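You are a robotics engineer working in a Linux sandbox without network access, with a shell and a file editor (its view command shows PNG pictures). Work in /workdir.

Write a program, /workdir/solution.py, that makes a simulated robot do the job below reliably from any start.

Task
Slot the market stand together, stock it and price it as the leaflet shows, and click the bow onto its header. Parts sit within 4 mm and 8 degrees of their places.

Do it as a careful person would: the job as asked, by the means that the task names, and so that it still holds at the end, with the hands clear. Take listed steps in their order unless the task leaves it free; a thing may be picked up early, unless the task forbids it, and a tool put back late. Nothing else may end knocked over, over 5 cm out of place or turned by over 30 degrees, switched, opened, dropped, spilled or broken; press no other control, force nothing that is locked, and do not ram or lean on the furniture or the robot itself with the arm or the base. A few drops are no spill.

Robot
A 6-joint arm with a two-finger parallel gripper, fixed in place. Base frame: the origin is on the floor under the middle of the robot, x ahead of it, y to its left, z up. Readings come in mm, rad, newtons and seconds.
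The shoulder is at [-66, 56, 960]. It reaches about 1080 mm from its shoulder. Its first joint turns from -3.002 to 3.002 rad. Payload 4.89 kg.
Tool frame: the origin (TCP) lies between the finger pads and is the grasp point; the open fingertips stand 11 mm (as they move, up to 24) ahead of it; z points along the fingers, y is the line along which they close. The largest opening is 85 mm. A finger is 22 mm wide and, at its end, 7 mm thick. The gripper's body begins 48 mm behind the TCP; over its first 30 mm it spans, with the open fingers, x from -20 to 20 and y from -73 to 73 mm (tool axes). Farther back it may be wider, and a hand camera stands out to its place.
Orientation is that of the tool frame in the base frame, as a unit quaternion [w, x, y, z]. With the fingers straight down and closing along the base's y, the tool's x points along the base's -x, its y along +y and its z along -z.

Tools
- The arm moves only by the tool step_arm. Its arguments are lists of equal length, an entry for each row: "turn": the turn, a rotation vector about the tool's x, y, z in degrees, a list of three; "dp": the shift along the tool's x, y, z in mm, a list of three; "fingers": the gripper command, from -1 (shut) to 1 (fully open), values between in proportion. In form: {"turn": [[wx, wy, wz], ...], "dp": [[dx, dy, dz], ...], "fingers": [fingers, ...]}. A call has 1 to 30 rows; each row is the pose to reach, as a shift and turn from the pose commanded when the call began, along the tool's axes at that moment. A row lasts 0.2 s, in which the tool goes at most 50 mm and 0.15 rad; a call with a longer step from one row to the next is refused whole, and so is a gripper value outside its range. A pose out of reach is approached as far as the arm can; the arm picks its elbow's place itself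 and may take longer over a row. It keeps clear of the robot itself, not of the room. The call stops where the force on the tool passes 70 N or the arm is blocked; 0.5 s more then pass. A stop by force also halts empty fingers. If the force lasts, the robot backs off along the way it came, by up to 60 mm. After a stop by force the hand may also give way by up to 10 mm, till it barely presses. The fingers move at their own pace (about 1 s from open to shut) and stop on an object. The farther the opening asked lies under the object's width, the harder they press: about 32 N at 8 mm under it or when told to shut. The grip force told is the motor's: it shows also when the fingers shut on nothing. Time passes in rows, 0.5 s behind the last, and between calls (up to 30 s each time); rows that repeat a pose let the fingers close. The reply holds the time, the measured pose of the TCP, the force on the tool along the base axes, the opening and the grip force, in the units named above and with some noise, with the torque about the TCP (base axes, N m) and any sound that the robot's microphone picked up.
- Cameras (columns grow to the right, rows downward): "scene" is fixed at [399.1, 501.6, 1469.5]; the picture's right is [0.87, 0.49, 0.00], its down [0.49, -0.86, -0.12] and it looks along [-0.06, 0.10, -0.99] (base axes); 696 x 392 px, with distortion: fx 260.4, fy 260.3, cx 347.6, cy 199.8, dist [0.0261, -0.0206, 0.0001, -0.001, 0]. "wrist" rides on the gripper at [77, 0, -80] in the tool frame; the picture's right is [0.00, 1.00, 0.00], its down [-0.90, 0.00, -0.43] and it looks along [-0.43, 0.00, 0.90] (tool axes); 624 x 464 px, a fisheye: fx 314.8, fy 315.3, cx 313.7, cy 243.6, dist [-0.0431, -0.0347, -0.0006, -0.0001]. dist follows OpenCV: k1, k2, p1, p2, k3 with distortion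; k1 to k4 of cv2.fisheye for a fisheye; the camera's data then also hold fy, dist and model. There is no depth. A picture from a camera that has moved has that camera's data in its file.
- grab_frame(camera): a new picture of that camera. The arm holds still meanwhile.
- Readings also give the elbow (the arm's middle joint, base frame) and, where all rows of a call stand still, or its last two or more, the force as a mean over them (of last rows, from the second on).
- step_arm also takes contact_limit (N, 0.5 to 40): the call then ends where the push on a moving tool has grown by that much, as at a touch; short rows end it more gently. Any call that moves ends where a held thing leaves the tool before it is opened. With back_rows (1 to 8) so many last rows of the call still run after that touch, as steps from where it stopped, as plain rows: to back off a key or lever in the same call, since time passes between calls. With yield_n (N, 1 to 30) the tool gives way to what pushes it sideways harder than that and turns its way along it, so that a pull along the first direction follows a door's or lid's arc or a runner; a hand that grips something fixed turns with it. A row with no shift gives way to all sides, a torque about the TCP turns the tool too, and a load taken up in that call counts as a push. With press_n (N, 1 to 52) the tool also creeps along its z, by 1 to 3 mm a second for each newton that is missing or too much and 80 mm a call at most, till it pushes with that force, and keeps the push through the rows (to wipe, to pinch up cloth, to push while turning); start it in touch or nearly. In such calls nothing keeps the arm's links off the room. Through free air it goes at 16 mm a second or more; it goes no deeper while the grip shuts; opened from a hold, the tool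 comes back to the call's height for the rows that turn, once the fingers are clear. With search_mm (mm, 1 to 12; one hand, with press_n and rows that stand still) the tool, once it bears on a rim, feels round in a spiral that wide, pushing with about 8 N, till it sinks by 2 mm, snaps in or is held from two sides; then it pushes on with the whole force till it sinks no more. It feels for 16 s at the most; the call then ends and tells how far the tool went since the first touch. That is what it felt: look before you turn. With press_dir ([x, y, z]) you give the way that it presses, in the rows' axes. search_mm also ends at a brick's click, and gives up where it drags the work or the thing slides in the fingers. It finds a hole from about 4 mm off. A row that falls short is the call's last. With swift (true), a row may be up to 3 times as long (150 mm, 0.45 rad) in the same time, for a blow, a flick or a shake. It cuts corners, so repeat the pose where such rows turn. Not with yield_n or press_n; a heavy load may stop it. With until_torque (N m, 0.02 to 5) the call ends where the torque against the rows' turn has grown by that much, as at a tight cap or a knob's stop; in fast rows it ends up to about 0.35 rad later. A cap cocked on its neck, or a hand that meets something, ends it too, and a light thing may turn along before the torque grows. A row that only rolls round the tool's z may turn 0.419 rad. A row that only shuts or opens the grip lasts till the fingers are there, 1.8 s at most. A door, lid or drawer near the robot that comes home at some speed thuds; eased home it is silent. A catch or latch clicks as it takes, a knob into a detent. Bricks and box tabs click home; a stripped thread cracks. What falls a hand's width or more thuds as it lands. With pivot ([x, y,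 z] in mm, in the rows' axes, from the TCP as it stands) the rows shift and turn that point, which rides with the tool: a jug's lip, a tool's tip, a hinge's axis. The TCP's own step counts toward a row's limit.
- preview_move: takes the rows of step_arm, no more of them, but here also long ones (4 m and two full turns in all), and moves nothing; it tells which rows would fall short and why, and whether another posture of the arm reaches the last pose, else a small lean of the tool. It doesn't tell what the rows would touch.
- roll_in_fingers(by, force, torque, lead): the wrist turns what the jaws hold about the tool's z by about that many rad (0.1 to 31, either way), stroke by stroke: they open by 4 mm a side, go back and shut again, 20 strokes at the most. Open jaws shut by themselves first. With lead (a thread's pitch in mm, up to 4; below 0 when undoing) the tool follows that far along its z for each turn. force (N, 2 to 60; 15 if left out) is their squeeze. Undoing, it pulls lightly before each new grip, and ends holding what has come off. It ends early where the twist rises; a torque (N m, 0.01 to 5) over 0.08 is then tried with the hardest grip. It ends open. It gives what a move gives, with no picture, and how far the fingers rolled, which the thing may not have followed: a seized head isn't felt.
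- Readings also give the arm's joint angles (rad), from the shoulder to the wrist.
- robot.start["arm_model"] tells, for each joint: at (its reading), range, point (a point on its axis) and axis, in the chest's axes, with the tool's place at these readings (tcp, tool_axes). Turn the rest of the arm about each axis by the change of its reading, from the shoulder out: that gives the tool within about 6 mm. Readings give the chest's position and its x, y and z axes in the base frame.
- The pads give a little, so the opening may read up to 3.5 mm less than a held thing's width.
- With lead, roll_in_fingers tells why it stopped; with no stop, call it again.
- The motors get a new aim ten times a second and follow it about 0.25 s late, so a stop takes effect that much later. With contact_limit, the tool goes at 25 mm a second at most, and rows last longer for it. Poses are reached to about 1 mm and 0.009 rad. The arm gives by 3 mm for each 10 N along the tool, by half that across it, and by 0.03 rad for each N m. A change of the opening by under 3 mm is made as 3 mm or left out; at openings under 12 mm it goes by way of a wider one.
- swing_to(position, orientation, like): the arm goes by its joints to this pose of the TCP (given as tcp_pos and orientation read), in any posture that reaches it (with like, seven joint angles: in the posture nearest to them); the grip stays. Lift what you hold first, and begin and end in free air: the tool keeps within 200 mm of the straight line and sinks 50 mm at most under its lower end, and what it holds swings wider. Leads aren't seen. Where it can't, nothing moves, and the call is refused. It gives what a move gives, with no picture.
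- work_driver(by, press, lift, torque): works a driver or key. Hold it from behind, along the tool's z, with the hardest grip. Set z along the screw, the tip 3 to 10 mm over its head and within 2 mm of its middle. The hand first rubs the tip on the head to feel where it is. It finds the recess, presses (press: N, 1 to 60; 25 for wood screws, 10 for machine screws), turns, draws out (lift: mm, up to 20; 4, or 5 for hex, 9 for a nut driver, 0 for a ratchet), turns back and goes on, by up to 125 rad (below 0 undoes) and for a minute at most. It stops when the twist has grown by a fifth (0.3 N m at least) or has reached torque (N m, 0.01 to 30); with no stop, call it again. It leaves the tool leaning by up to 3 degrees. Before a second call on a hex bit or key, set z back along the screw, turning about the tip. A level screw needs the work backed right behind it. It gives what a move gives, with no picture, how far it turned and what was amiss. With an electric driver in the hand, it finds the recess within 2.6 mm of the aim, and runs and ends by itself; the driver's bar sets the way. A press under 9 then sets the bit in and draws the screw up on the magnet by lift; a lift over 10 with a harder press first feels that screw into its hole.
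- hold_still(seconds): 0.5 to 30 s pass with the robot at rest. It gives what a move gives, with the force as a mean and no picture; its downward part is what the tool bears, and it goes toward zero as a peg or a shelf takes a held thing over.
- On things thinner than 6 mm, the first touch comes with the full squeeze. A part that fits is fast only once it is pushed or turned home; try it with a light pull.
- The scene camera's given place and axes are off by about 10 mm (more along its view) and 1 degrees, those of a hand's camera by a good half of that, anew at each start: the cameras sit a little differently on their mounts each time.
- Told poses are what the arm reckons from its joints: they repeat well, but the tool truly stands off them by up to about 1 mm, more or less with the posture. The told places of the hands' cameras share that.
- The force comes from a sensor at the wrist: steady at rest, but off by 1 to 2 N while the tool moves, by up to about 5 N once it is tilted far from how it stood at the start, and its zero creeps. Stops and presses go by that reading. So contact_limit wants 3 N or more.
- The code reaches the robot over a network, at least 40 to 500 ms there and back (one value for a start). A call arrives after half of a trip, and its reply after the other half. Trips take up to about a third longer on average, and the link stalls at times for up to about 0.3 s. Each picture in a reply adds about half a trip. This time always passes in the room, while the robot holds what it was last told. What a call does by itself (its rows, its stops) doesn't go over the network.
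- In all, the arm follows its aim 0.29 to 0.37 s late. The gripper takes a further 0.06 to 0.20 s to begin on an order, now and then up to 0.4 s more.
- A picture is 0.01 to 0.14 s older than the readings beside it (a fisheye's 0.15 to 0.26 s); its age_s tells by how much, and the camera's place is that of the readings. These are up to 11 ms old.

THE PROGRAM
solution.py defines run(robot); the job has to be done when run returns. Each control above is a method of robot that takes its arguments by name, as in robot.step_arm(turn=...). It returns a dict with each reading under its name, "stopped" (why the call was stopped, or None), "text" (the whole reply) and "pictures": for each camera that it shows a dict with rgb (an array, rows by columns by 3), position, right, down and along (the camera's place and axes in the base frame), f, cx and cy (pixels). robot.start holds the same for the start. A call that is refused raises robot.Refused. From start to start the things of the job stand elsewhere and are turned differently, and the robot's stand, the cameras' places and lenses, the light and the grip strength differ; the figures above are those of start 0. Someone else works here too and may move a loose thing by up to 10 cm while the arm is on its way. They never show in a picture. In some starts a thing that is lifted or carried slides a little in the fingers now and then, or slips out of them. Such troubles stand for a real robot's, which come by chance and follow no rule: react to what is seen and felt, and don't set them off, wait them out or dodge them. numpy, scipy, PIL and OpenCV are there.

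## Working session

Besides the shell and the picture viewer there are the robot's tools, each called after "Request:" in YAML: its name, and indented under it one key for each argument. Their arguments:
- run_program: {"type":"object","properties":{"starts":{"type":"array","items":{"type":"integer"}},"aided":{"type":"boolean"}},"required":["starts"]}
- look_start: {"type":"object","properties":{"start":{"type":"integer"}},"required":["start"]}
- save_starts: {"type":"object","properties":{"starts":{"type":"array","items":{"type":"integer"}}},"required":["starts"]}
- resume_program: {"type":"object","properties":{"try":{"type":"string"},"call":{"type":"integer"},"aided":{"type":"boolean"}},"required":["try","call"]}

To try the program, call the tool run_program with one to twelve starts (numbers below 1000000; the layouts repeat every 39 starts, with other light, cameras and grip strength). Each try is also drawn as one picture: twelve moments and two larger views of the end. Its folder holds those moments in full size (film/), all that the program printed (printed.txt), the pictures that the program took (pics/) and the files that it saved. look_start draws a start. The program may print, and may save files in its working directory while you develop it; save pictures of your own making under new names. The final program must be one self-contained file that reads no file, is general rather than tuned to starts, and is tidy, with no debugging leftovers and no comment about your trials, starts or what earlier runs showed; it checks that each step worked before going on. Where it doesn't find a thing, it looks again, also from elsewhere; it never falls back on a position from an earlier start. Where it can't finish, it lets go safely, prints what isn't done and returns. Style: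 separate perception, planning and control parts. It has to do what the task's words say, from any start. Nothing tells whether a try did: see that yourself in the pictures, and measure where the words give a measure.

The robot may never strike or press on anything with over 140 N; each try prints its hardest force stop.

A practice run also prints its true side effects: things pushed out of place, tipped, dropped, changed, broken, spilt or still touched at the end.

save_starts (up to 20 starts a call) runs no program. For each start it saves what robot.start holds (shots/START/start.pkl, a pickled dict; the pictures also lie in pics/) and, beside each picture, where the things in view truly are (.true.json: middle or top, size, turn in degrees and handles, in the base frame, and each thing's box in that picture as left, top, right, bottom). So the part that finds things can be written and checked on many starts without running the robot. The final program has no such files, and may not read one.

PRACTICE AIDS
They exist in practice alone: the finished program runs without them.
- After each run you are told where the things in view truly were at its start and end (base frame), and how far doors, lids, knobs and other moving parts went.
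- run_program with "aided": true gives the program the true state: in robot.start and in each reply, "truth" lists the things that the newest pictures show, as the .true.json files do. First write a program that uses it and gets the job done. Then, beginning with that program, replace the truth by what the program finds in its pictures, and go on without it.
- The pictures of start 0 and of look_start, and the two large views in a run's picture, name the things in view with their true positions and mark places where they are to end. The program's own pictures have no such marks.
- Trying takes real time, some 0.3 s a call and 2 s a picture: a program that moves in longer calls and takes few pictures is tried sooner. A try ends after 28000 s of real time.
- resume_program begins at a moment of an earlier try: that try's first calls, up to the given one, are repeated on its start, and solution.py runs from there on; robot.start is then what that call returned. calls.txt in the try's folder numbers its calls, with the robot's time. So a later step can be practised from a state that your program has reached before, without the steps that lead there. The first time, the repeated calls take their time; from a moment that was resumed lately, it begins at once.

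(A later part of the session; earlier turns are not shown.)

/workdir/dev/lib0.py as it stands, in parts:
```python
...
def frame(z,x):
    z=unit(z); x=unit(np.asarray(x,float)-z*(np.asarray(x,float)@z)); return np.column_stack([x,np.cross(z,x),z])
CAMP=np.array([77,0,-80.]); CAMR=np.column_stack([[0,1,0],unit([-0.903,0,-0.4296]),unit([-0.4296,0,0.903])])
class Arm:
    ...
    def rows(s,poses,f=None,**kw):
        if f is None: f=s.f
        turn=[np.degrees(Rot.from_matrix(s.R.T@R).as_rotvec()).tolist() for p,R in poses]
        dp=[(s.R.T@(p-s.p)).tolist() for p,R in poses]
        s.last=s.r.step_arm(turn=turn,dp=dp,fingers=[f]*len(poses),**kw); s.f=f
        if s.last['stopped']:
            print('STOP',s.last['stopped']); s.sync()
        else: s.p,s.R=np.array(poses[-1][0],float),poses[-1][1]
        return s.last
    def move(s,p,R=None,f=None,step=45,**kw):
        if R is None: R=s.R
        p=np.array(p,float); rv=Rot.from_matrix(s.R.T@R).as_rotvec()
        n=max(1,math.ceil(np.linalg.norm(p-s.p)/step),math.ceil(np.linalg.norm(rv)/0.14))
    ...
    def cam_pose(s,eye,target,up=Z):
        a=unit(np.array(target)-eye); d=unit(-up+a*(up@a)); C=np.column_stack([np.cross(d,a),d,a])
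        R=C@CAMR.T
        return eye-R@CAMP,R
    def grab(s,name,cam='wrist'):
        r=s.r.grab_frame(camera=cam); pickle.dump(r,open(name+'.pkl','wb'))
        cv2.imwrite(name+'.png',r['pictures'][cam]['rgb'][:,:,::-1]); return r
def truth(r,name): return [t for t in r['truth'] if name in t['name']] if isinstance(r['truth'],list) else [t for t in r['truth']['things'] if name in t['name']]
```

Request:
run_program:
  starts: [16]
  aided: true

```text
start 16: the program ran to its end; ended at 17 s after 19 calls; force stops 0; side effects: none; picture: runs/004_start16/film.png
truly, at the start (base frame, mm): plywood stand base middle [398.0, 661.0, 769.0], turned -45.0 degrees; stepped side middle [522.0, 534.0, 884.0], turned -45.0 degrees; stepped side middle [548.0, 508.0, 884.0], turned -45.0 degrees; pink header board middle [733.0, 564.0, 799.0], turned -45.0 degrees; teal name strip middle [713.0, 543.0, 781.0], turned -45.0 degrees; white stand shelf middle [133.0, 808.0, 783.0], turned -44.0 degrees; pink bath fizzer middle [597.0, 396.0, 790.0], turned -45.0 degrees; blue bath fizzer middle [641.0, 352.0, 790.0], turned -45.0 degrees; yellow bath fizzer middle [553.0, 440.0, 790.0], turned -45.0 degrees; yellow price card middle [550.0, 364.0, 792.0], turned -45.0 degrees; white stand shelf middle [192.0, 869.0, 783.0], turned -44.0 degrees; green votive candle middle [687.0, 399.0, 793.0], turned -45.0 degrees; orange votive candle middle [600.0, 486.0, 793.0], turned -45.0 degrees; purple votive candle middle [643.0, 443.0, 793.0], turned -45.0 degrees; green price card middle [591.0, 323.0, 792.0], turned -45.0 degrees; white stand shelf middle [251.0, 930.0, 783.0], turned -44.0 degrees
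truly, at the end (base frame, mm): plywood stand base middle [398.0, 661.0, 769.0], turned -45.0 degrees; stepped side middle [522.0, 534.0, 884.0], turned -45.0 degrees; stepped side middle [548.0, 508.0, 884.0], turned -45.0 degrees; pink header board middle [733.0, 564.0, 799.0], turned -45.0 degrees; teal name strip middle [713.0, 543.0, 781.0], turned -45.0 degrees; white stand shelf middle [133.0, 808.0, 783.0], turned -44.0 degrees; pink bath fizzer middle [597.0, 396.0, 790.0], turned -45.0 degrees; blue bath fizzer middle [641.0, 352.0, 790.0], turned -45.0 degrees; yellow bath fizzer middle [553.0, 440.0, 790.0], turned -45.0 degrees; yellow price card middle [550.0, 364.0, 792.0], turned -45.0 degrees; white stand shelf middle [192.0, 869.0, 783.0], turned -44.0 degrees; green votive candle middle [687.0, 399.0, 793.0], turned -45.0 degrees; orange votive candle middle [600.0, 486.0, 793.0], turned -45.0 degrees; purple votive candle middle [643.0, 443.0, 793.0], turned -45.0 degrees; green price card middle [591.0, 323.0, 792.0], turned -45.0 degrees; white stand shelf middle [251.0, 930.0, 783.0], turned -44.0 degrees
': [133.0, 808.0, 783.0], 'size': [256.0, 56.0, 14.0], 'yaw': -44.0, 'tilt': 0, 'foot_top_z': [776.0, 790.0]}, {'name': 'pink bath fizzer', 'centre': [597.0, 396.0, 790.0], 'size': [40.0, 40.0, 44.0], 'yaw': -45.0, 'tilt': 0, 'foot_top_z': [768.0, 812.0]}, {'name': 'blue bath fizzer', 'centre': [641.0, 352.0, 790.0], 'size': [40.0, 40.0, 44.0], 'yaw': -45.0, 'tilt': 0, 'foot_top_z': [768.0, 812.0]}, {'name': 'yellow bath fizzer', 'centre': [553.0, 440.0, 790.0], 'size': [40.0, 40.0, 44.0], 'yaw': -45.0, 'tilt': 0, 'foot_top_z': [768.0, 812.0]}, {'name': 'yellow price card', 'centre': [550.0, 364.0, 792.0], 'size': [44.0, 2.0, 48.0], 'yaw': -45.0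, 'tilt': 3, 'foot_top_z': [768.0, 816.0]}, {'name': 'white stand shelf', 'centre': [192.0, 869.0, 783.0], 'size': [256.0, 56.0, 14.0], 'yaw': -44.0, 'tilt': 0, 'foot_top_z': [776.0, 790.0]}, {'name': 'green votive candle', 'centre': [687.0, 399.0, 793.0], 'size': [40.0, 40.0, 50.0], 'yaw': -45.0, 'tilt': 0, 'foot_top_z': [768.0, 818.0]}, {'name': 'orange votive candle', 'centre': [600.0, 486.0, 793.0], 'size': [40.0, 40.0, 50.0], 'yaw': -45.0, 'tilt': 0, 'foot_top_z': [768.0, 818.0]}, {'name': 'purple votive candle', 'centre': [643.0, 443.0, 793.0], 'size': [40.0, 40.0, 50.0], 'yaw': -45.0, 'tilt': 0, 'foot_top_z': [768.0, 818.0]}, {'name': 'green price card', 'centre': [591.0, 323.0, 792.0], 'size': [44.0, 2.0, 48.0], 'yaw': -45.0, 'tilt': 3, 'foot_top_z': [768.0, 816.0]}, {'name': 'white stand shelf', 'centre': [251.0, 930.0, 783.0], 'size': [256.0, 56.0, 14.0], 'yaw': -44.0, 'tilt': 0, 'foot_top_z': [776.0, 790.0]}]
0 [234.4, 669.7, 1069.8] [ 175.06951733  720.9122298  1018.23615506] [1.456, 0.583, 0.0, 1.541, 2.433, 2.833, -1.093]
1 [240.4, 672.6, 1065.3] [253.75303293 799.59574541 969.76955834] [1.447, 0.597, 0.0, 1.534, 2.464, 2.829, -1.117]
2 [240.3, 672.6, 1065.5] [210.93308521 940.62356079 983.265639  ] [1.447, 0.597, 0.0, 1.534, 2.466, 2.829, -1.117]
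3 [211.6, 582.0, 976.1] [302.85696676 848.69967924 983.265639  ] [1.478, 0.56, 0.0, 1.88, 2.697, 2.84, -1.033]
4 [180.9, 484.3, 880.4] [401.85191613 749.70472987 983.265639  ] [1.522, 0.616, 0.0, 2.169, 2.896, 2.847, -0.881]
5 [118.8, 561.9, 821.8] [388.79384567 736.64665941 869.98126631] [1.607, 0.757, 0.0, 2.026, 3.084, 2.646, -1.031]
6 [149.7, 658.9, 918.4] [289.7988963  835.64160878 869.98126631] [1.55, 0.684, 0.0, 1.752, 2.833, 2.625, -1.14]
7 [178.8, 749.4, 1007.3] [197.87501475 927.56549033 869.98126631] [1.511, 0.714, 0.0, 1.412, 2.58, 2.609, -1.206]
```

```bash
cd /workdir/runs/004_start16; ls . pics film; cat calls.txt | cut -c1-300; cut -c1-600 printed.txt | head -70
```

```text
.:
calls.txt
film
film.png
leaf0.pkl
leaf0.png
leaf1.pkl
leaf1.png
leaf2.pkl
leaf2.png
leaf3.pkl
leaf3.png
leaf4.pkl
leaf4.png
leaf5.pkl
leaf5.png
leaf6.pkl
leaf6.png
leaf7.pkl
leaf7.png
pics
printed.txt
solution.py
top0.pkl
top0.png

film:
00_0s.png
01_0s.png
02_7s.png
03_7s.png
04_7s.png
05_7s.png
06_12s.png
07_12s.png
08_12s.png
09_12s.png
10_17s.png
11_17s.png

pics:
000_scene.json
000_scene.png
000_wrist.json
000_wrist.png
003_wrist.json
003_wrist.png
006_wrist.json
006_wrist.png
008_wrist.json
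008_wrist.png
010_wrist.json
010_wrist.png
012_wrist.json
012_wrist.png
014_wrist.json
014_wrist.png
017_wrist.json
017_wrist.png
019_wrist.json
019_wrist.png
021_wrist.json
021_wrist.png
1 1.3 s step_arm
2 3.1 s step_arm
3 3.2 s grab_frame
4 6.9 s step_arm
5 7.0 s grab_frame
6 8.0 s step_arm
7 8.0 s grab_frame
8 8.9 s step_arm
9 9.0 s grab_frame
10 10.3 s step_arm
11 10.4 s grab_frame
12 11.9 s step_arm
13 12.0 s grab_frame
14 13.4 s step_arm
15 13.5 s grab_frame
16 15.1 s step_arm
17 15.1 s grab_frame
18 16.5 s step_arm
19 16.5 s grab_frame
dict_keys(['stopped', 'text', 'time', 'tcp_pos', 'orientation', 'wrist_force', 'moment', 'grip_width', 'finger_force', 'joint angles', 'elbow', 'chest position', 'chest axes', 'truth', 'pictures', 'arm_model'])
[{'name': 'plywood stand base', 'centre': [398.0, 661.0, 769.0], 'size': [270.0, 232.0, 18.0], 'yaw': -45.0, 'tilt': 0, 'foot_top_z': [760.0, 778.0]}, {'name': 'stepped side', 'centre': [522.0, 534.0, 884.0], 'size': [6.0, 227.0, 231.0], 'yaw': -45.0, 'tilt': 0, 'foot_top_z': [768.0, 999.0]}, {'name': 'stepped side', 'centre': [548.0, 508.0, 884.0], 'size': [6.0, 227.0, 231.0], 'yaw': -45.0, 'tilt': 0, 'foot_top_z': [768.0, 999.0]}, {'name': 'pink header board', 'centre': [733.0, 564.0, 799.0], 
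time: 1.3
tcp_pos: [256.6, 509.3, 1150.5]
orientation: [0.0, 0.0, 1.0, 0.0]
wrist_force: [0.1, -0.8, -0.4]
moment: [0.12, 0.02, 0.0]
grip_width: 85.1
finger_force: 0.0
joint angles: [0.955, 0.087, 0.0, 1.459, 1.548, 1.571, 0.955]
elbow: [76.1, 34.0, 1382.8]
joints allow a turn about the tool's z of: [2.094, -4.014]
chest position: [-0.1, -0.0, 960.1]
chest axes: [[1.0, 0.0, 0.0], [0.0, 1.0, 0.0], [0.0, 0.0, 1.0]]
dict_keys(['stopped', 'text', 'time', 'tcp_pos', 'orientation', 'wrist_force', 'moment', 'grip_width', 'finger_force', 'joint angles', 'elbow', "joints allow a turn about the tool's z of", 'chest position', 'chest axes', 'truth', 'pictures']) dict_keys([])
time: 3.1
tcp_pos: [326.7, 590.4, 1150.3]
orientation: [-0.001, -0.383, 0.924, -0.003]
wrist_force: [0.2, -0.5, 0.7]
moment: [0.06, 0.03, 0.01]
grip_width: 85.1
finger_force: 0.0
joint angles: [0.939, 0.347, 0.0, 1.138, 1.482, 1.574, 0.154]
elbow: [139.9, 121.0, 1359.8]
joints allow a turn about the tool's z of: [2.793, -3.142]
chest position: [-0.2, -0.1, 960.1]
chest axes: [[1.0, 0.0, 0.0001], [0.0, 1.0, 0.0001], [-0.0001, -0.0001, 1.0]]
taken
[{'name': 'plywood stand base', 'centre': [398.0, 661.0, 769.0], 'size': [270.0, 232.0, 18.0], 'yaw': -45.0, 'tilt': 0, 'foot_top_z': [760.0, 778.0]}, {'name': 'stepped side', 'centre': [522.0, 534.0, 884.0], 'size': [6.0, 227.0, 231.0], 'yaw': -45.0, 'tilt': 0, 'foot_top_z': [768.0, 999.0]}, {'name': 'stepped side', 'centre': [548.0, 508.0, 884.0], 'size': [6.0, 227.0, 231.0], 'yaw': -45.0, 'tilt': 0, 'foot_top_z': [768.0, 999.0]}, {'name': 'pink header board', 'centre': [733.0, 564.0, 799.0], 'size': [256.0, 6.0, 62.0], 'yaw': -45.0, 'tilt': 0, 'foot_top_z': [768.0, 830.0]}, {'name': 'teal n
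0 [234.4, 669.7, 1069.8] [ 175.06951733  720.9122298  1018.23615506] [1.456, 0.583, 0.0, 1.541, 2.433, 2.833, -1.093]
1 [240.4, 672.6, 1065.3] [253.75303293 799.59574541 969.76955834] [1.447, 0.597, 0.0, 1.534, 2.464, 2.829, -1.117]
2 [240.3, 672.6, 1065.5] [210.93308521 940.62356079 983.265639  ] [1.447, 0.597, 0.0, 1.534, 2.466, 2.829, -1.117]
3 [211.6, 582.0, 976.1] [302.85696676 848.69967924 983.265639  ] [1.478, 0.56, 0.0, 1.88, 2.697, 2.84, -1.033]
4 [180.9, 484.3, 880.4] [401.85191613 749.70472987 983.265639  ] [1.522, 0.616, 0.0, 2.169, 2.896, 2.847, -0.881]
5 [118.8, 561.9, 821.8] [388.79384567 736.64665941 869.98126631] [1.607, 0.757, 0.0, 2.026, 3.084, 2.646, -1.031]
6 [149.7, 658.9, 918.4] [289.7988963  835.64160878 869.98126631] [1.55, 0.684, 0.0, 1.752, 2.833, 2.625, -1.14]
7 [178.8, 749.4, 1007.3] [197.87501475 927.56549033 869.98126631] [1.511, 0.714, 0.0, 1.412, 2.58, 2.609, -1.206]
```

View /workdir/runs/004_start16/film.png

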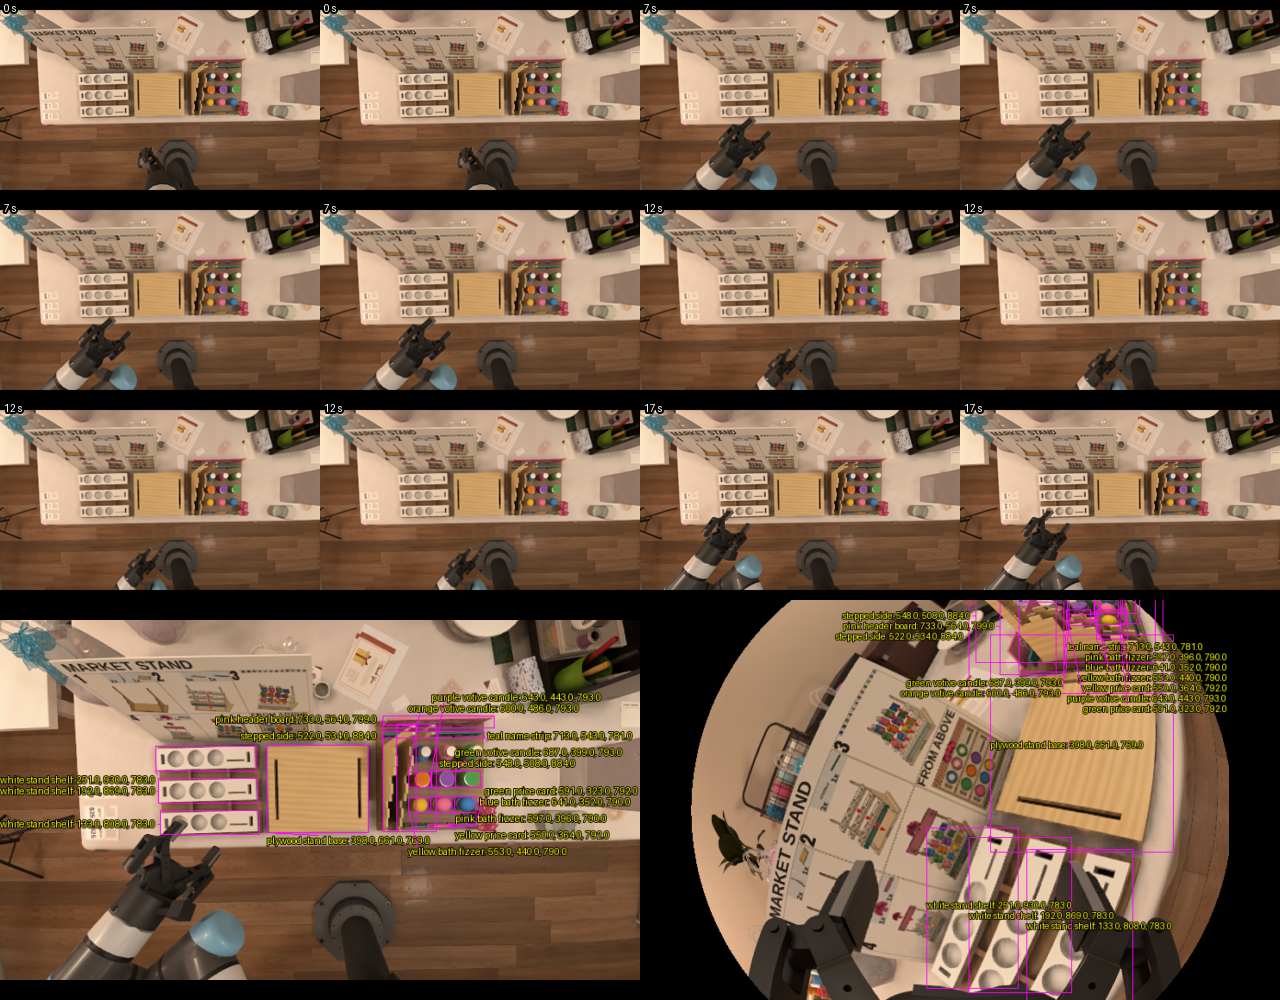

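```bash
cd /workdir/runs/004_start16; python3 -c "
import cv2,numpy as np
a=cv2.imread('top0.png'); b=cv2.imread('leaf7.png')
cv2.imwrite('/workdir/view/a.png',cv2.resize(cv2.rotate(a,cv2.ROTATE_180),None,fx=2,fy=2,interpolation=cv2.INTER_CUBIC))
cv2.imwrite('/workdir/view/b.png',cv2.resize(cv2.rotate(b[20:400,60:420],cv2.ROTATE_90_CLOCKWISE),None,fx=3,fy=3,interpolation=cv2.INTER_CUBIC))
"
```

```text
(no output)
```

View /workdir/view/a.png

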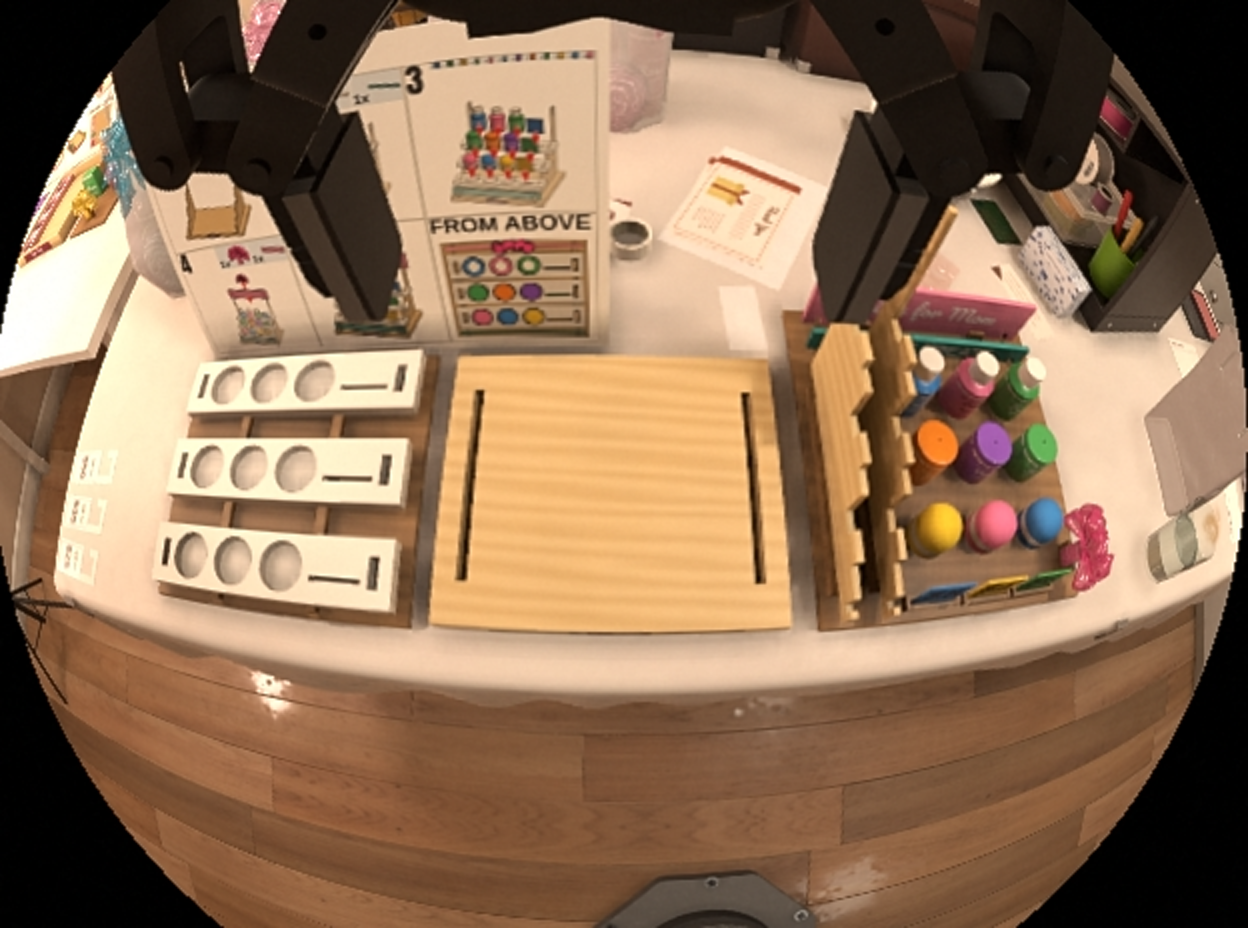

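```bash
cd /workdir; python3 - <<'EOF'
s=open('dev/lib0.py').read()
s=s.replace("""        else: s.p,s.R=np.array(poses[-1][0],float),poses[-1][1]
""","""        else:
            s.p,s.R=np.array(poses[-1][0],float),poses[-1][1]
            if np.linalg.norm(s.p-s.last['tcp_pos'])>15:
                print('SHORT',s.p,s.last['text']); raise RuntimeError('short')
""").replace("up=Z)","up=-Z)")
open('dev/lib0.py','w').write(s)
EOF
cat > dev/e1.py <<'EOF'
def run(robot):
    a=Arm(robot)
    b=np.array(truth(robot.start,'base')[0]['centre']); b[2]=760
    def P(u,v,z): return b+U*u+V*v+Z*z
    R0=frame(-Z,-V)
    r=a.move([a.p[0],a.p[1],1150])
    r=a.move(P(-100,-150,390),R0)
    for i,(eye,t) in enumerate([(P(-200,-140,300),P(-200,200,170)),(P(-330,-10,260),P(-330,200,215)),(P(-200,-10,260),P(-200,200,215)),(P(-60,-10,260),P(-60,200,215)),
       (P(-50,0,150),P(-50,170,80)),(P(-190,0,150),P(-190,170,80)),(P(-330,0,150),P(-330,170,80))]):
        p,R=a.cam_pose(eye,t)
        r=a.move(p,R); print(i,r['tcp_pos'],p,r['joint angles'])
        a.grab('leaf%d'%i)
    a.move(a.p-V*80)
    a.move(P(-100,-150,390),R0)
    for i,(eye,t) in enumerate([(P(-20,-30,200),P(180,0,130)),(P(-20,-100,300),P(180,0,130))]):
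        p,R=a.cam_pose(eye,t)
        r=a.move(p,R); print(i,r['tcp_pos'],p,r['joint angles'])
        a.grab('side%d'%i)
    a.move(P(0,-150,390),R0)
    a.move(P(330,-150,390),R0)
    for i,(eye,t) in enumerate([(P(330,-60,330),P(330,0,0)),(P(330,-300,160),P(330,-80,30)),(P(440,-200,170),P(440,-60,30)),(P(440,-90,200),P(440,-60,30)),(P(330,60,250),P(330,150,30))]):
        p,R=a.cam_pose(eye,t)
        r=a.move(p,R); print(i,r['tcp_pos'],p,r['joint angles'])
        a.grab('tray%d'%i)
EOF
cat dev/lib0.py dev/e1.py > solution.py
```

```text
(no output)
```

Request:
run_program:
  starts: [16]
  aided: true

```text
start 16: the program ran to its end; ended at 39 s after 34 calls; force stops 0; side effects: none; picture: runs/005_start16/film.png
truly, at the start (base frame, mm): plywood stand base middle [398.0, 661.0, 769.0], turned -45.0 degrees; stepped side middle [522.0, 534.0, 884.0], turned -45.0 degrees; stepped side middle [548.0, 508.0, 884.0], turned -45.0 degrees; pink header board middle [733.0, 564.0, 799.0], turned -45.0 degrees; teal name strip middle [713.0, 543.0, 781.0], turned -45.0 degrees; white stand shelf middle [133.0, 808.0, 783.0], turned -44.0 degrees; pink bath fizzer middle [597.0, 396.0, 790.0], turned -45.0 degrees; blue bath fizzer middle [641.0, 352.0, 790.0], turned -45.0 degrees; yellow bath fizzer middle [553.0, 440.0, 790.0], turned -45.0 degrees; yellow price card middle [550.0, 364.0, 792.0], turned -45.0 degrees; white stand shelf middle [192.0, 869.0, 783.0], turned -44.0 degrees; green votive candle middle [687.0, 399.0, 793.0], turned -45.0 degrees; orange votive candle middle [600.0, 486.0, 793.0], turned -45.0 degrees; purple votive candle middle [643.0, 443.0, 793.0], turned -45.0 degrees; green price card middle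 [591.0, 323.0, 792.0], turned -45.0 degrees; white stand shelf middle [251.0, 930.0, 783.0], turned -44.0 degrees
truly, at the end (base frame, mm): plywood stand base middle [398.0, 661.0, 769.0], turned -45.0 degrees; stepped side middle [522.0, 534.0, 884.0], turned -45.0 degrees; stepped side middle [548.0, 508.0, 884.0], turned -45.0 degrees; pink header board middle [733.0, 564.0, 799.0], turned -45.0 degrees; teal name strip middle [713.0, 543.0, 781.0], turned -45.0 degrees; white stand shelf middle [133.0, 808.0, 783.0], turned -44.0 degrees; pink bath fizzer middle [597.0, 396.0, 790.0], turned -45.0 degrees; blue bath fizzer middle [641.0, 352.0, 790.0], turned -45.0 degrees; yellow bath fizzer middle [553.0, 440.0, 790.0], turned -45.0 degrees; yellow price card middle [550.0, 364.0, 792.0], turned -45.0 degrees; white stand shelf middle [192.0, 869.0, 783.0], turned -44.0 degrees; green votive candle middle [687.0, 399.0, 793.0], turned -45.0 degrees; orange votive candle middle [600.0, 486.0, 793.0], turned -45.0 degrees; purple votive candle middle [643.0, 443.0, 793.0], turned -45.0 degrees; green price card middle [591.0, 323.0, 792.0], turned -45.0 degrees; white stand shelf middle [251.0, 930.0, 783.0], turned -44.0 degrees
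0 [235.8, 780.9, 1055.9] [ 236.0255593   781.86827178 1055.23054935] [1.281, 0.536, 0.0, 1.449, 2.679, 1.906, 0.377]
1 [235.3, 965.1, 1032.6] [ 235.61360772  965.3040833  1032.31524482] [1.361, 1.04, 0.0, 0.703, 2.566, 2.019, 0.382]
2 [328.0, 872.8, 1032.3] [ 327.53748927  873.38020174 1032.31524482] [1.213, 0.815, 0.0, 1.141, 2.826, 1.904, 0.274]
3 [427.3, 773.9, 1032.5] [ 426.53243864  774.38525238 1032.31524482] [1.025, 0.665, 0.0, 1.419, 2.983, 1.758, 0.15]
4 [440.9, 774.7, 902.3] [440.97554086 774.68621898 902.41405894] [0.998, 0.819, 0.0, 1.396, 2.941, 1.717, 0.162]
5 [341.7, 873.8, 901.7] [341.98059149 873.68116835 902.41405894] [1.183, 0.951, 0.0, 1.124, 2.768, 1.84, 0.305]
6 [244.5, 972.4, 902.1] [242.98564213 972.67611771 902.41405894] [1.335, 1.178, 0.0, 0.656, 2.491, 1.932, 0.429]
0 [452.1, 587.5, 958.8] [451.93179805 587.93409172 958.78009116] [1.035, 0.67, 0.0, 1.304, 1.866, 2.36, 1.724]
1 [412.6, 571.4, 1023.6] [ 412.87617042  571.18846279 1024.2504123 ] [0.979, 0.414, 0.0, 1.482, 2.032, 2.032, 1.272]
0 [626.7, 423.0, 993.1] [626.70436854 423.01389296 992.66806129] [0.478, 0.689, 0.0, 0.972, 1.412, 1.651, -0.295]
1 [495.0, 292.0, 896.9] [495.97843612 292.28796054 896.69338934] [0.176, 0.166, 0.0, 2.41, 3.084, 1.244, -0.522]
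2 [638.4, 278.0, 880.7] [637.94795112 278.69398367 880.39121105] [0.162, 0.408, 0.0, 1.918, 2.602, 1.375, -0.599]
3 [682.9, 323.1, 862.9] [682.91580721 323.66183977 862.39249677] [0.328, 0.756, 0.0, 1.206, 1.721, 1.688, -0.447]
4 [725.5, 520.0, 926.1] [724.98284754 521.29237196 925.83453559] [0.508, 0.997, 0.0, 0.618, 1.557, 1.585, -0.279]
```

```bash
cd /workdir; cat > dev/vw.py <<'EOF'
import sys,pickle,numpy as np,cv2
def unit(v): v=np.asarray(v,float); return v/np.linalg.norm(v)
def proj(c,P):
    P=np.asarray(P,float); R=np.array([c['right'],c['down'],c['along']]); q=(P-c['position'])@R.T
    r=np.hypot(q[...,0],q[...,1]); d=c['dist']
    if c['model']=='fisheye':
        th=np.arctan2(r,q[...,2]); t2=th*th; td=th*(1+t2*(d[0]+t2*(d[1]+t2*(d[2]+t2*d[3])))); k=td/np.maximum(r,1e-9)
        x=q[...,0]*k; y=q[...,1]*k
    else:
        x=q[...,0]/q[...,2]; y=q[...,1]/q[...,2]; r2=x*x+y*y; k=1+r2*(d[0]+r2*(d[1]+r2*d[4]))
        x,y=x*k+2*d[2]*x*y+d[3]*(r2+2*x*x),y*k+d[2]*(r2+2*y*y)+2*d[3]*x*y
    return np.stack([c['f']*x+c['cx'],c['fy']*y+c['cy']],-1)
def ortho(c,o,ex,ey,xr,yr,s,grid=0):
    xs=np.arange(xr[0],xr[1],1/s); ys=np.arange(yr[1],yr[0],-1/s)
    P=np.asarray(o)+xs[None,:,None]*np.asarray(ex)+ys[:,None,None]*np.asarray(ey)
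    m=proj(c,P).astype(np.float32)
    im=cv2.remap(np.ascontiguousarray(c['rgb'][:,:,::-1]),m[...,0],m[...,1],cv2.INTER_CUBIC)
    if grid:
        ov=im.copy()
        for x in range(int(np.ceil(xr[0]/grid))*grid,int(xr[1]),grid):
            X=int(round((x-xr[0])*s)); cv2.line(ov,(X,0),(X,im.shape[0]),(255,255,0),1); cv2.putText(im,str(x),(X+2,12),0,.4,(0,255,0),1);cv2.putText(ov,str(x),(X+2,12),0,.4,(0,255,0),1)
        for y in range(int(np.ceil(yr[0]/grid))*grid,int(yr[1]),grid):
            Y=int(round((yr[1]-y)*s)); cv2.line(ov,(0,Y),(im.shape[1],Y),(255,255,0),1); cv2.putText(im,str(y),(2,Y-2),0,.4,(0,255,0),1);cv2.putText(ov,str(y),(2,Y-2),0,.4,(0,255,0),1)
        im=cv2.addWeighted(im,.7,ov,.3,0)
    return im
def load(p,cam='wrist'): return pickle.load(open(p,'rb'))['pictures'][cam]
def pin(c,half=0.6,n=900,rot=True):
    sg=-1 if rot else 1
    return ortho(c,c['position']+c['along']*100,sg*c['right'],-sg*c['down'],(-100*half,100*half),(-100*half*.85,100*half*.85),n/(200*half))
U=np.array([1,-1,0])/2**.5; V=np.array([1,1,0])/2**.5; Z=np.array([0,0,1.])
EOF
python3 -c "
import sys; sys.path.insert(0,'dev')
from vw import *
d='runs/005_start16/'
cv2.imwrite('view/a.png',np.vstack([np.hstack([pin(load(d+'leaf%d.pkl'%i),.55,620) for i in ii]) for ii in ((1,2,3),(6,5,4))]))
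"
```

```text
(no output)
```

View /workdir/view/a.png

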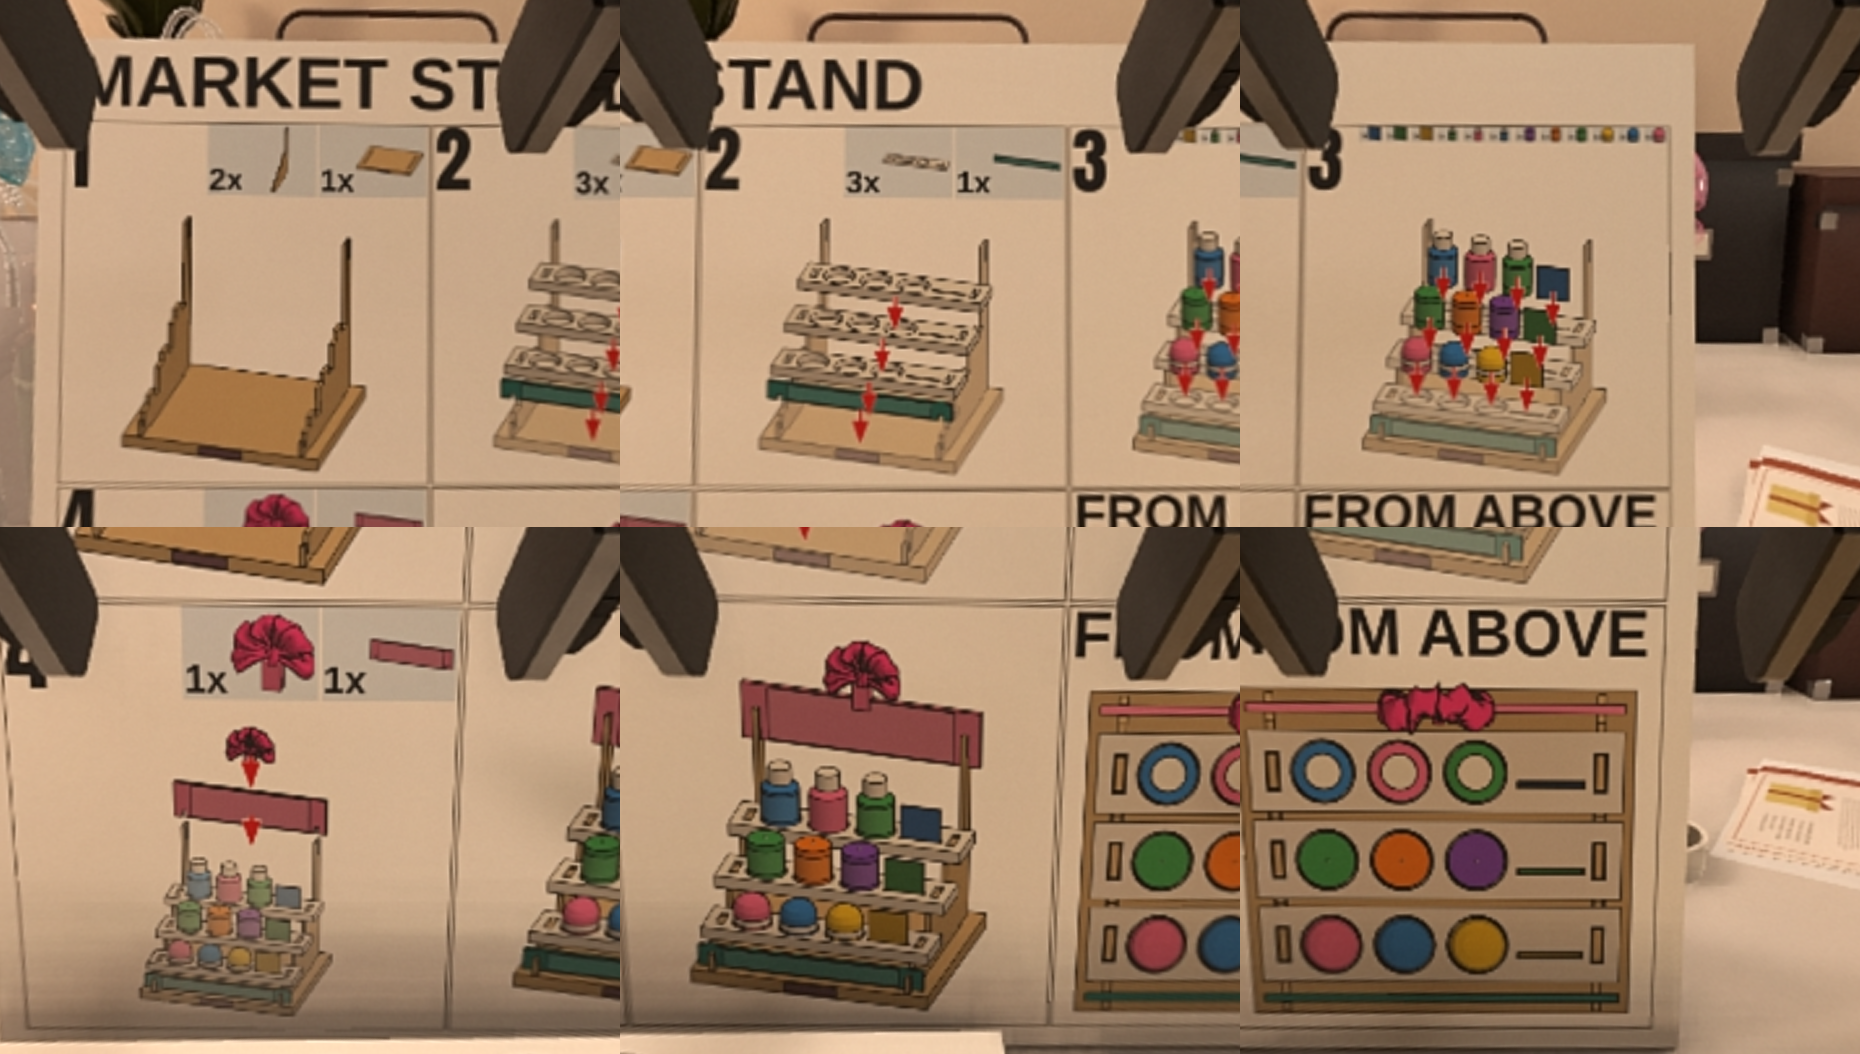

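```bash
cd /workdir; python3 -c "
import sys; sys.path.insert(0,'dev')
from vw import *
d='runs/005_start16/'
b=np.array([398,661,760.])
c=load(d+'side0.pkl')
# side 1 centre 522,534
o=np.array([522,534,768.])-U*3
a=ortho(c,o,-V,Z,(-140,140),(-20,250),4,10)
cv2.imwrite('view/a.png',a)
cv2.imwrite('view/b.png',np.vstack([np.hstack([pin(load(d+'tray%d.pkl'%i),.7,750) for i in ii]) for ii in ((0,1),(2,4))]))
"
```

```text
(no output)
```

View /workdir/view/a.png

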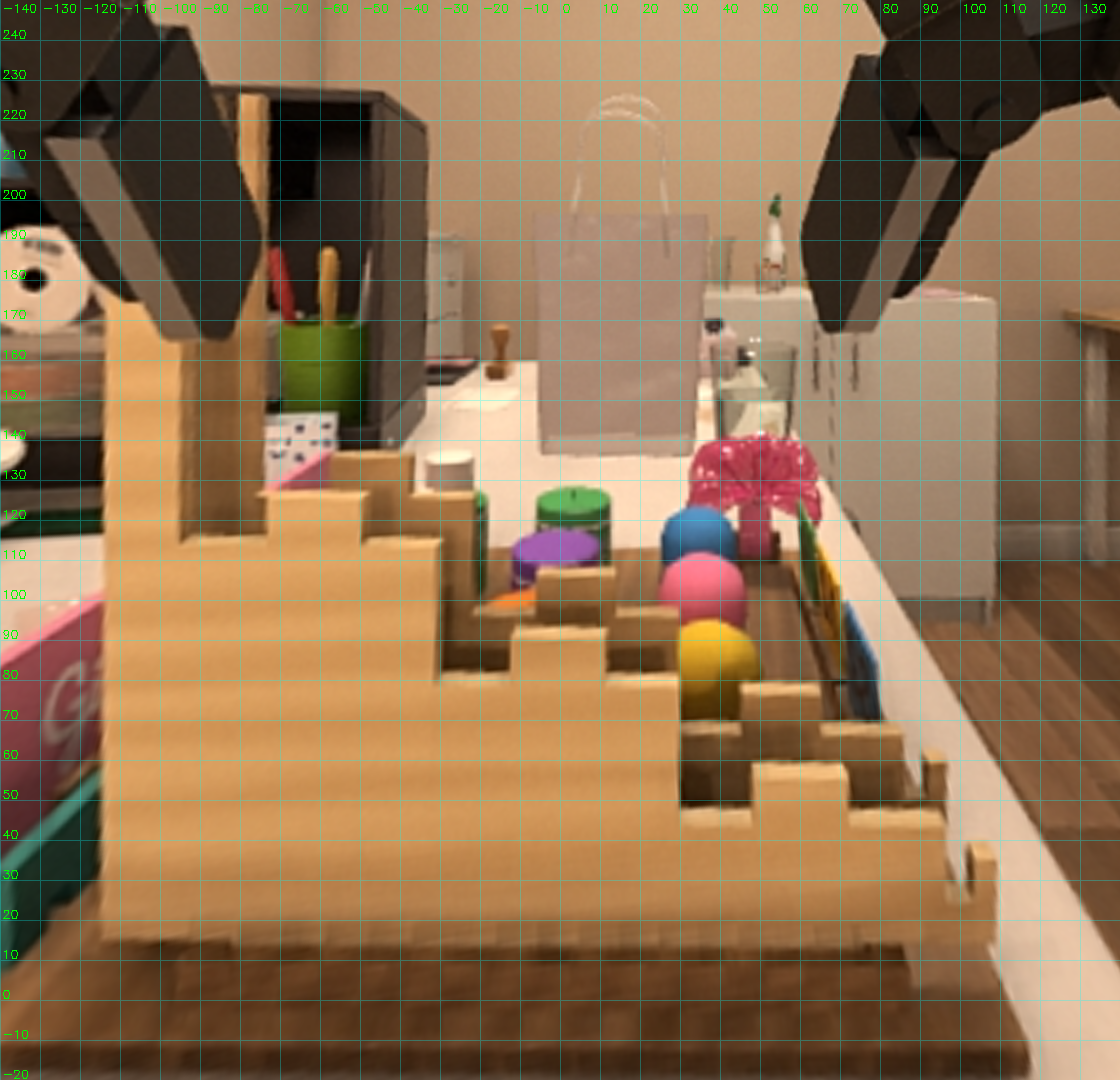

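View /workdir/view/b.png

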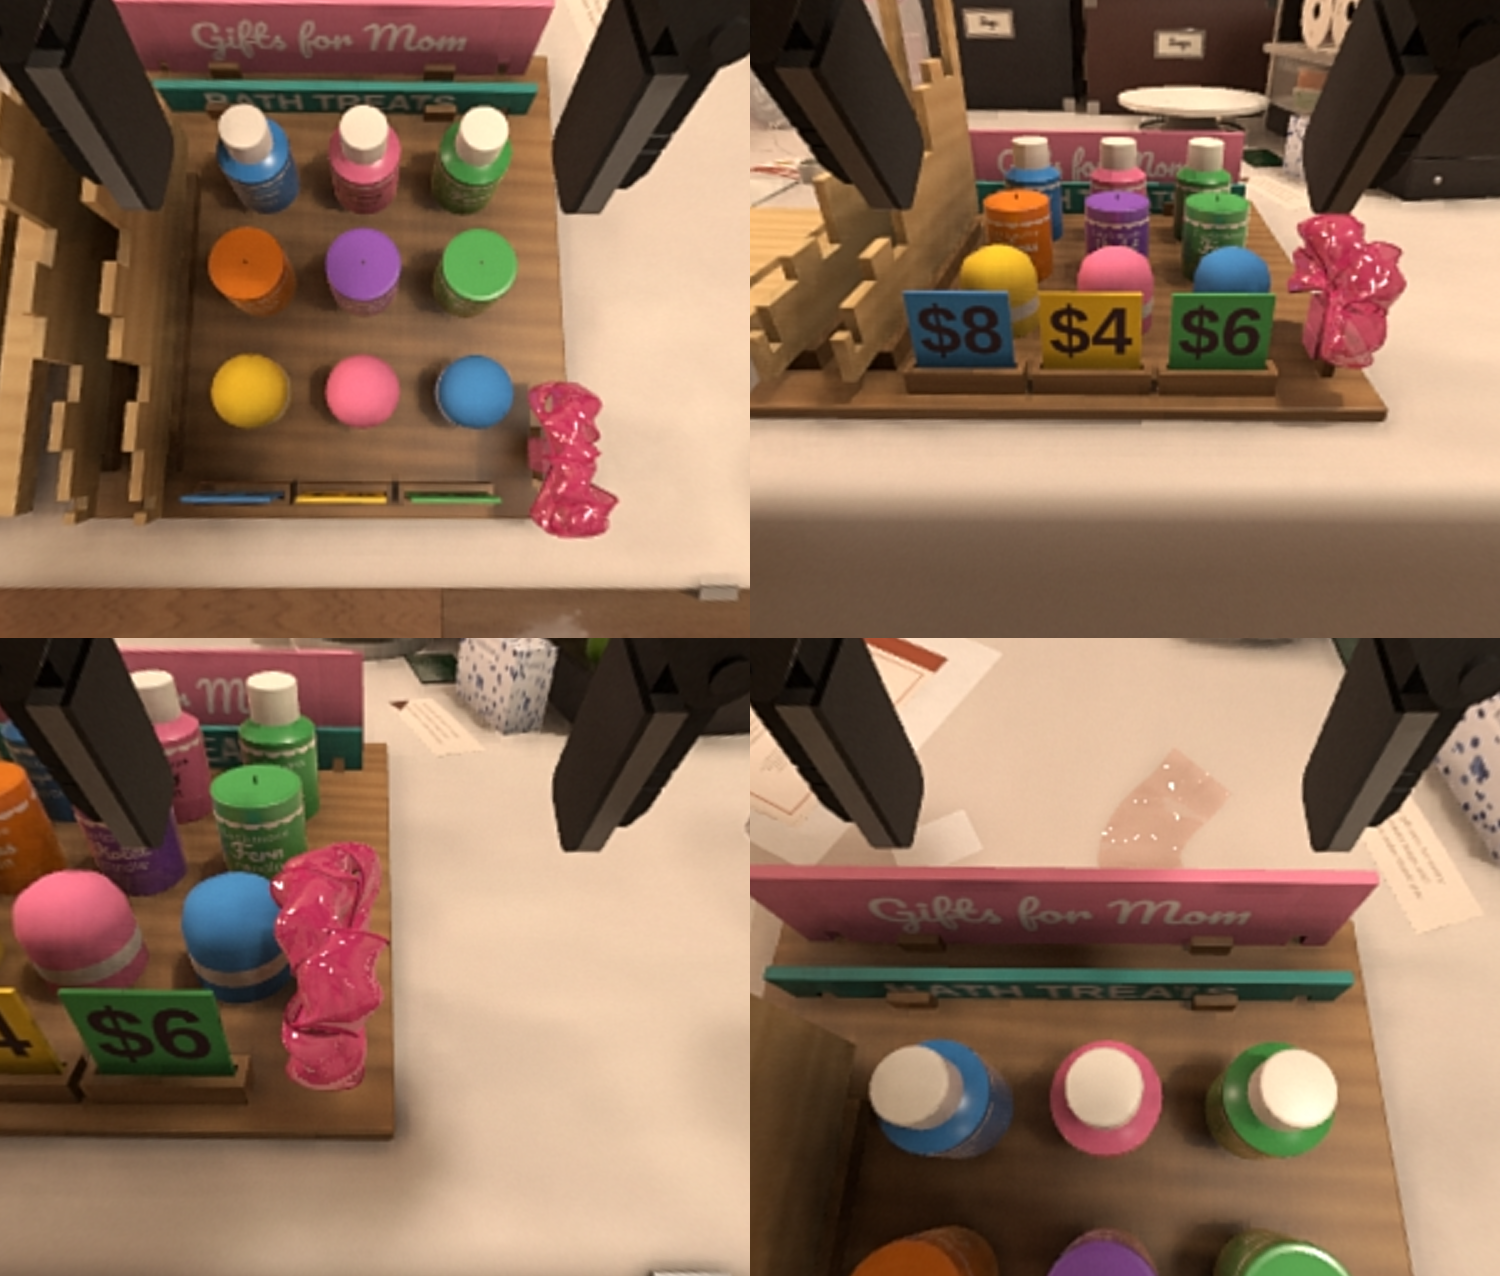

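```bash
cd /workdir; cat > dev/e1.py <<'EOF'
def yawR(deg,tilt=0):
    x=Rot.from_rotvec(Z*np.radians(deg)).apply(-V)
    return frame(-Z,x)@Rot.from_rotvec([0,np.radians(tilt),0]).as_matrix()
def run(robot):
    a=Arm(robot)
    b=np.array(truth(robot.start,'base')[0]['centre']); b[2]=760
    def P(u,v,z): return b+U*u+V*v+Z*z
    def look(name,eye,yaw,tilt):
        R=yawR(yaw,tilt); r=a.move(eye-R@CAMP,R); print(name,r['tcp_pos'],r['joint angles']); a.grab(name)
    r=a.move([a.p[0],a.p[1],1150])
    look('b0',P(0,-150,330),0,0)
    look('b1',P(0,-40,300),0,20)
    look('b2',P(60,-30,300),70,15)
    look('b3',P(40,20,320),130,15)
    look('b4',P(0,-100,330),0,0)
    look('b5',P(-80,-20,300),-80,10)
    look('b6',P(-110,-70,170),0,10)
    look('b7',P(-110,20,170),0,20)
    look('b8',P(90,-70,200),0,10)
    look('b9',P(0,-300,130),0,-35)
    a.move(P(0,-200,250),yawR(0))
    look('s0',P(-295,-60,260),0,15)
    look('s1',P(-220,-110,150),0,15)
    look('s2',P(-360,-110,150),0,15)
    look('s3',P(-290,-280,150),0,-30)
    a.move(P(0,-200,330),yawR(0))
    look('p0',P(60,90,370),-90,-20)
    look('p1',P(30,60,260),-90,-50)
    a.move(P(0,0,330),yawR(0))
    a.move(P(200,-100,330),yawR(0))
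    look('p2',P(195,-60,330),0,0)
    a.move(P(420,-100,330),yawR(0))
    look('w0',P(425,-100,220),0,20)
    a.move(P(420,-100,230),yawR(90))
    look('w1',P(560,-70,200),90,-15)
    a.move(P(420,-100,230),yawR(0))
    look('w2',P(320,-70,190),-70,-10)
    a.move(P(420,-100,250),yawR(0))
    look('w3',P(425,-260,100),0,-40)
    a.move(P(420,-200,300),yawR(0))
    a.move(P(0,-200,400),yawR(0))
    c=robot.start['pictures']['scene']; print(c['position'],c['along'])
    R=frame(V,-Z)
    a.move(c['position']+c['along']*260+V*60,R)
    for w in (85,62,44,16,0):
        a.rows([(a.p,a.R)]*5,f=w/42.5-1); r=a.grab('g%d'%w,'scene'); a.grab('gw%d'%w); print(w,r['grip_width'])
    a.move(a.p,frame(V,U)); a.grab('gs','scene')
EOF
cat dev/lib0.py dev/e1.py > solution.py; python3 -c "
import pickle
print(pickle.load(open('shots/16/start.pkl','rb'))['pictures']['scene']['along'])
import sys; sys.path.insert(0,'dev'); exec(open('solution.py').read())
print(yawR(0,20)@CAMR[:,2]@np.array([U,V,Z]).T, yawR(90,0)@CAMR[:,2]@np.array([U,V,Z]).T)"
```

```text
[-0.0321 -0.0194 -0.9993]
[ 7.66366617e-19  9.48494128e-02 -9.95491632e-01] [-4.29607484e-01  6.71926335e-17 -9.03015731e-01]
```

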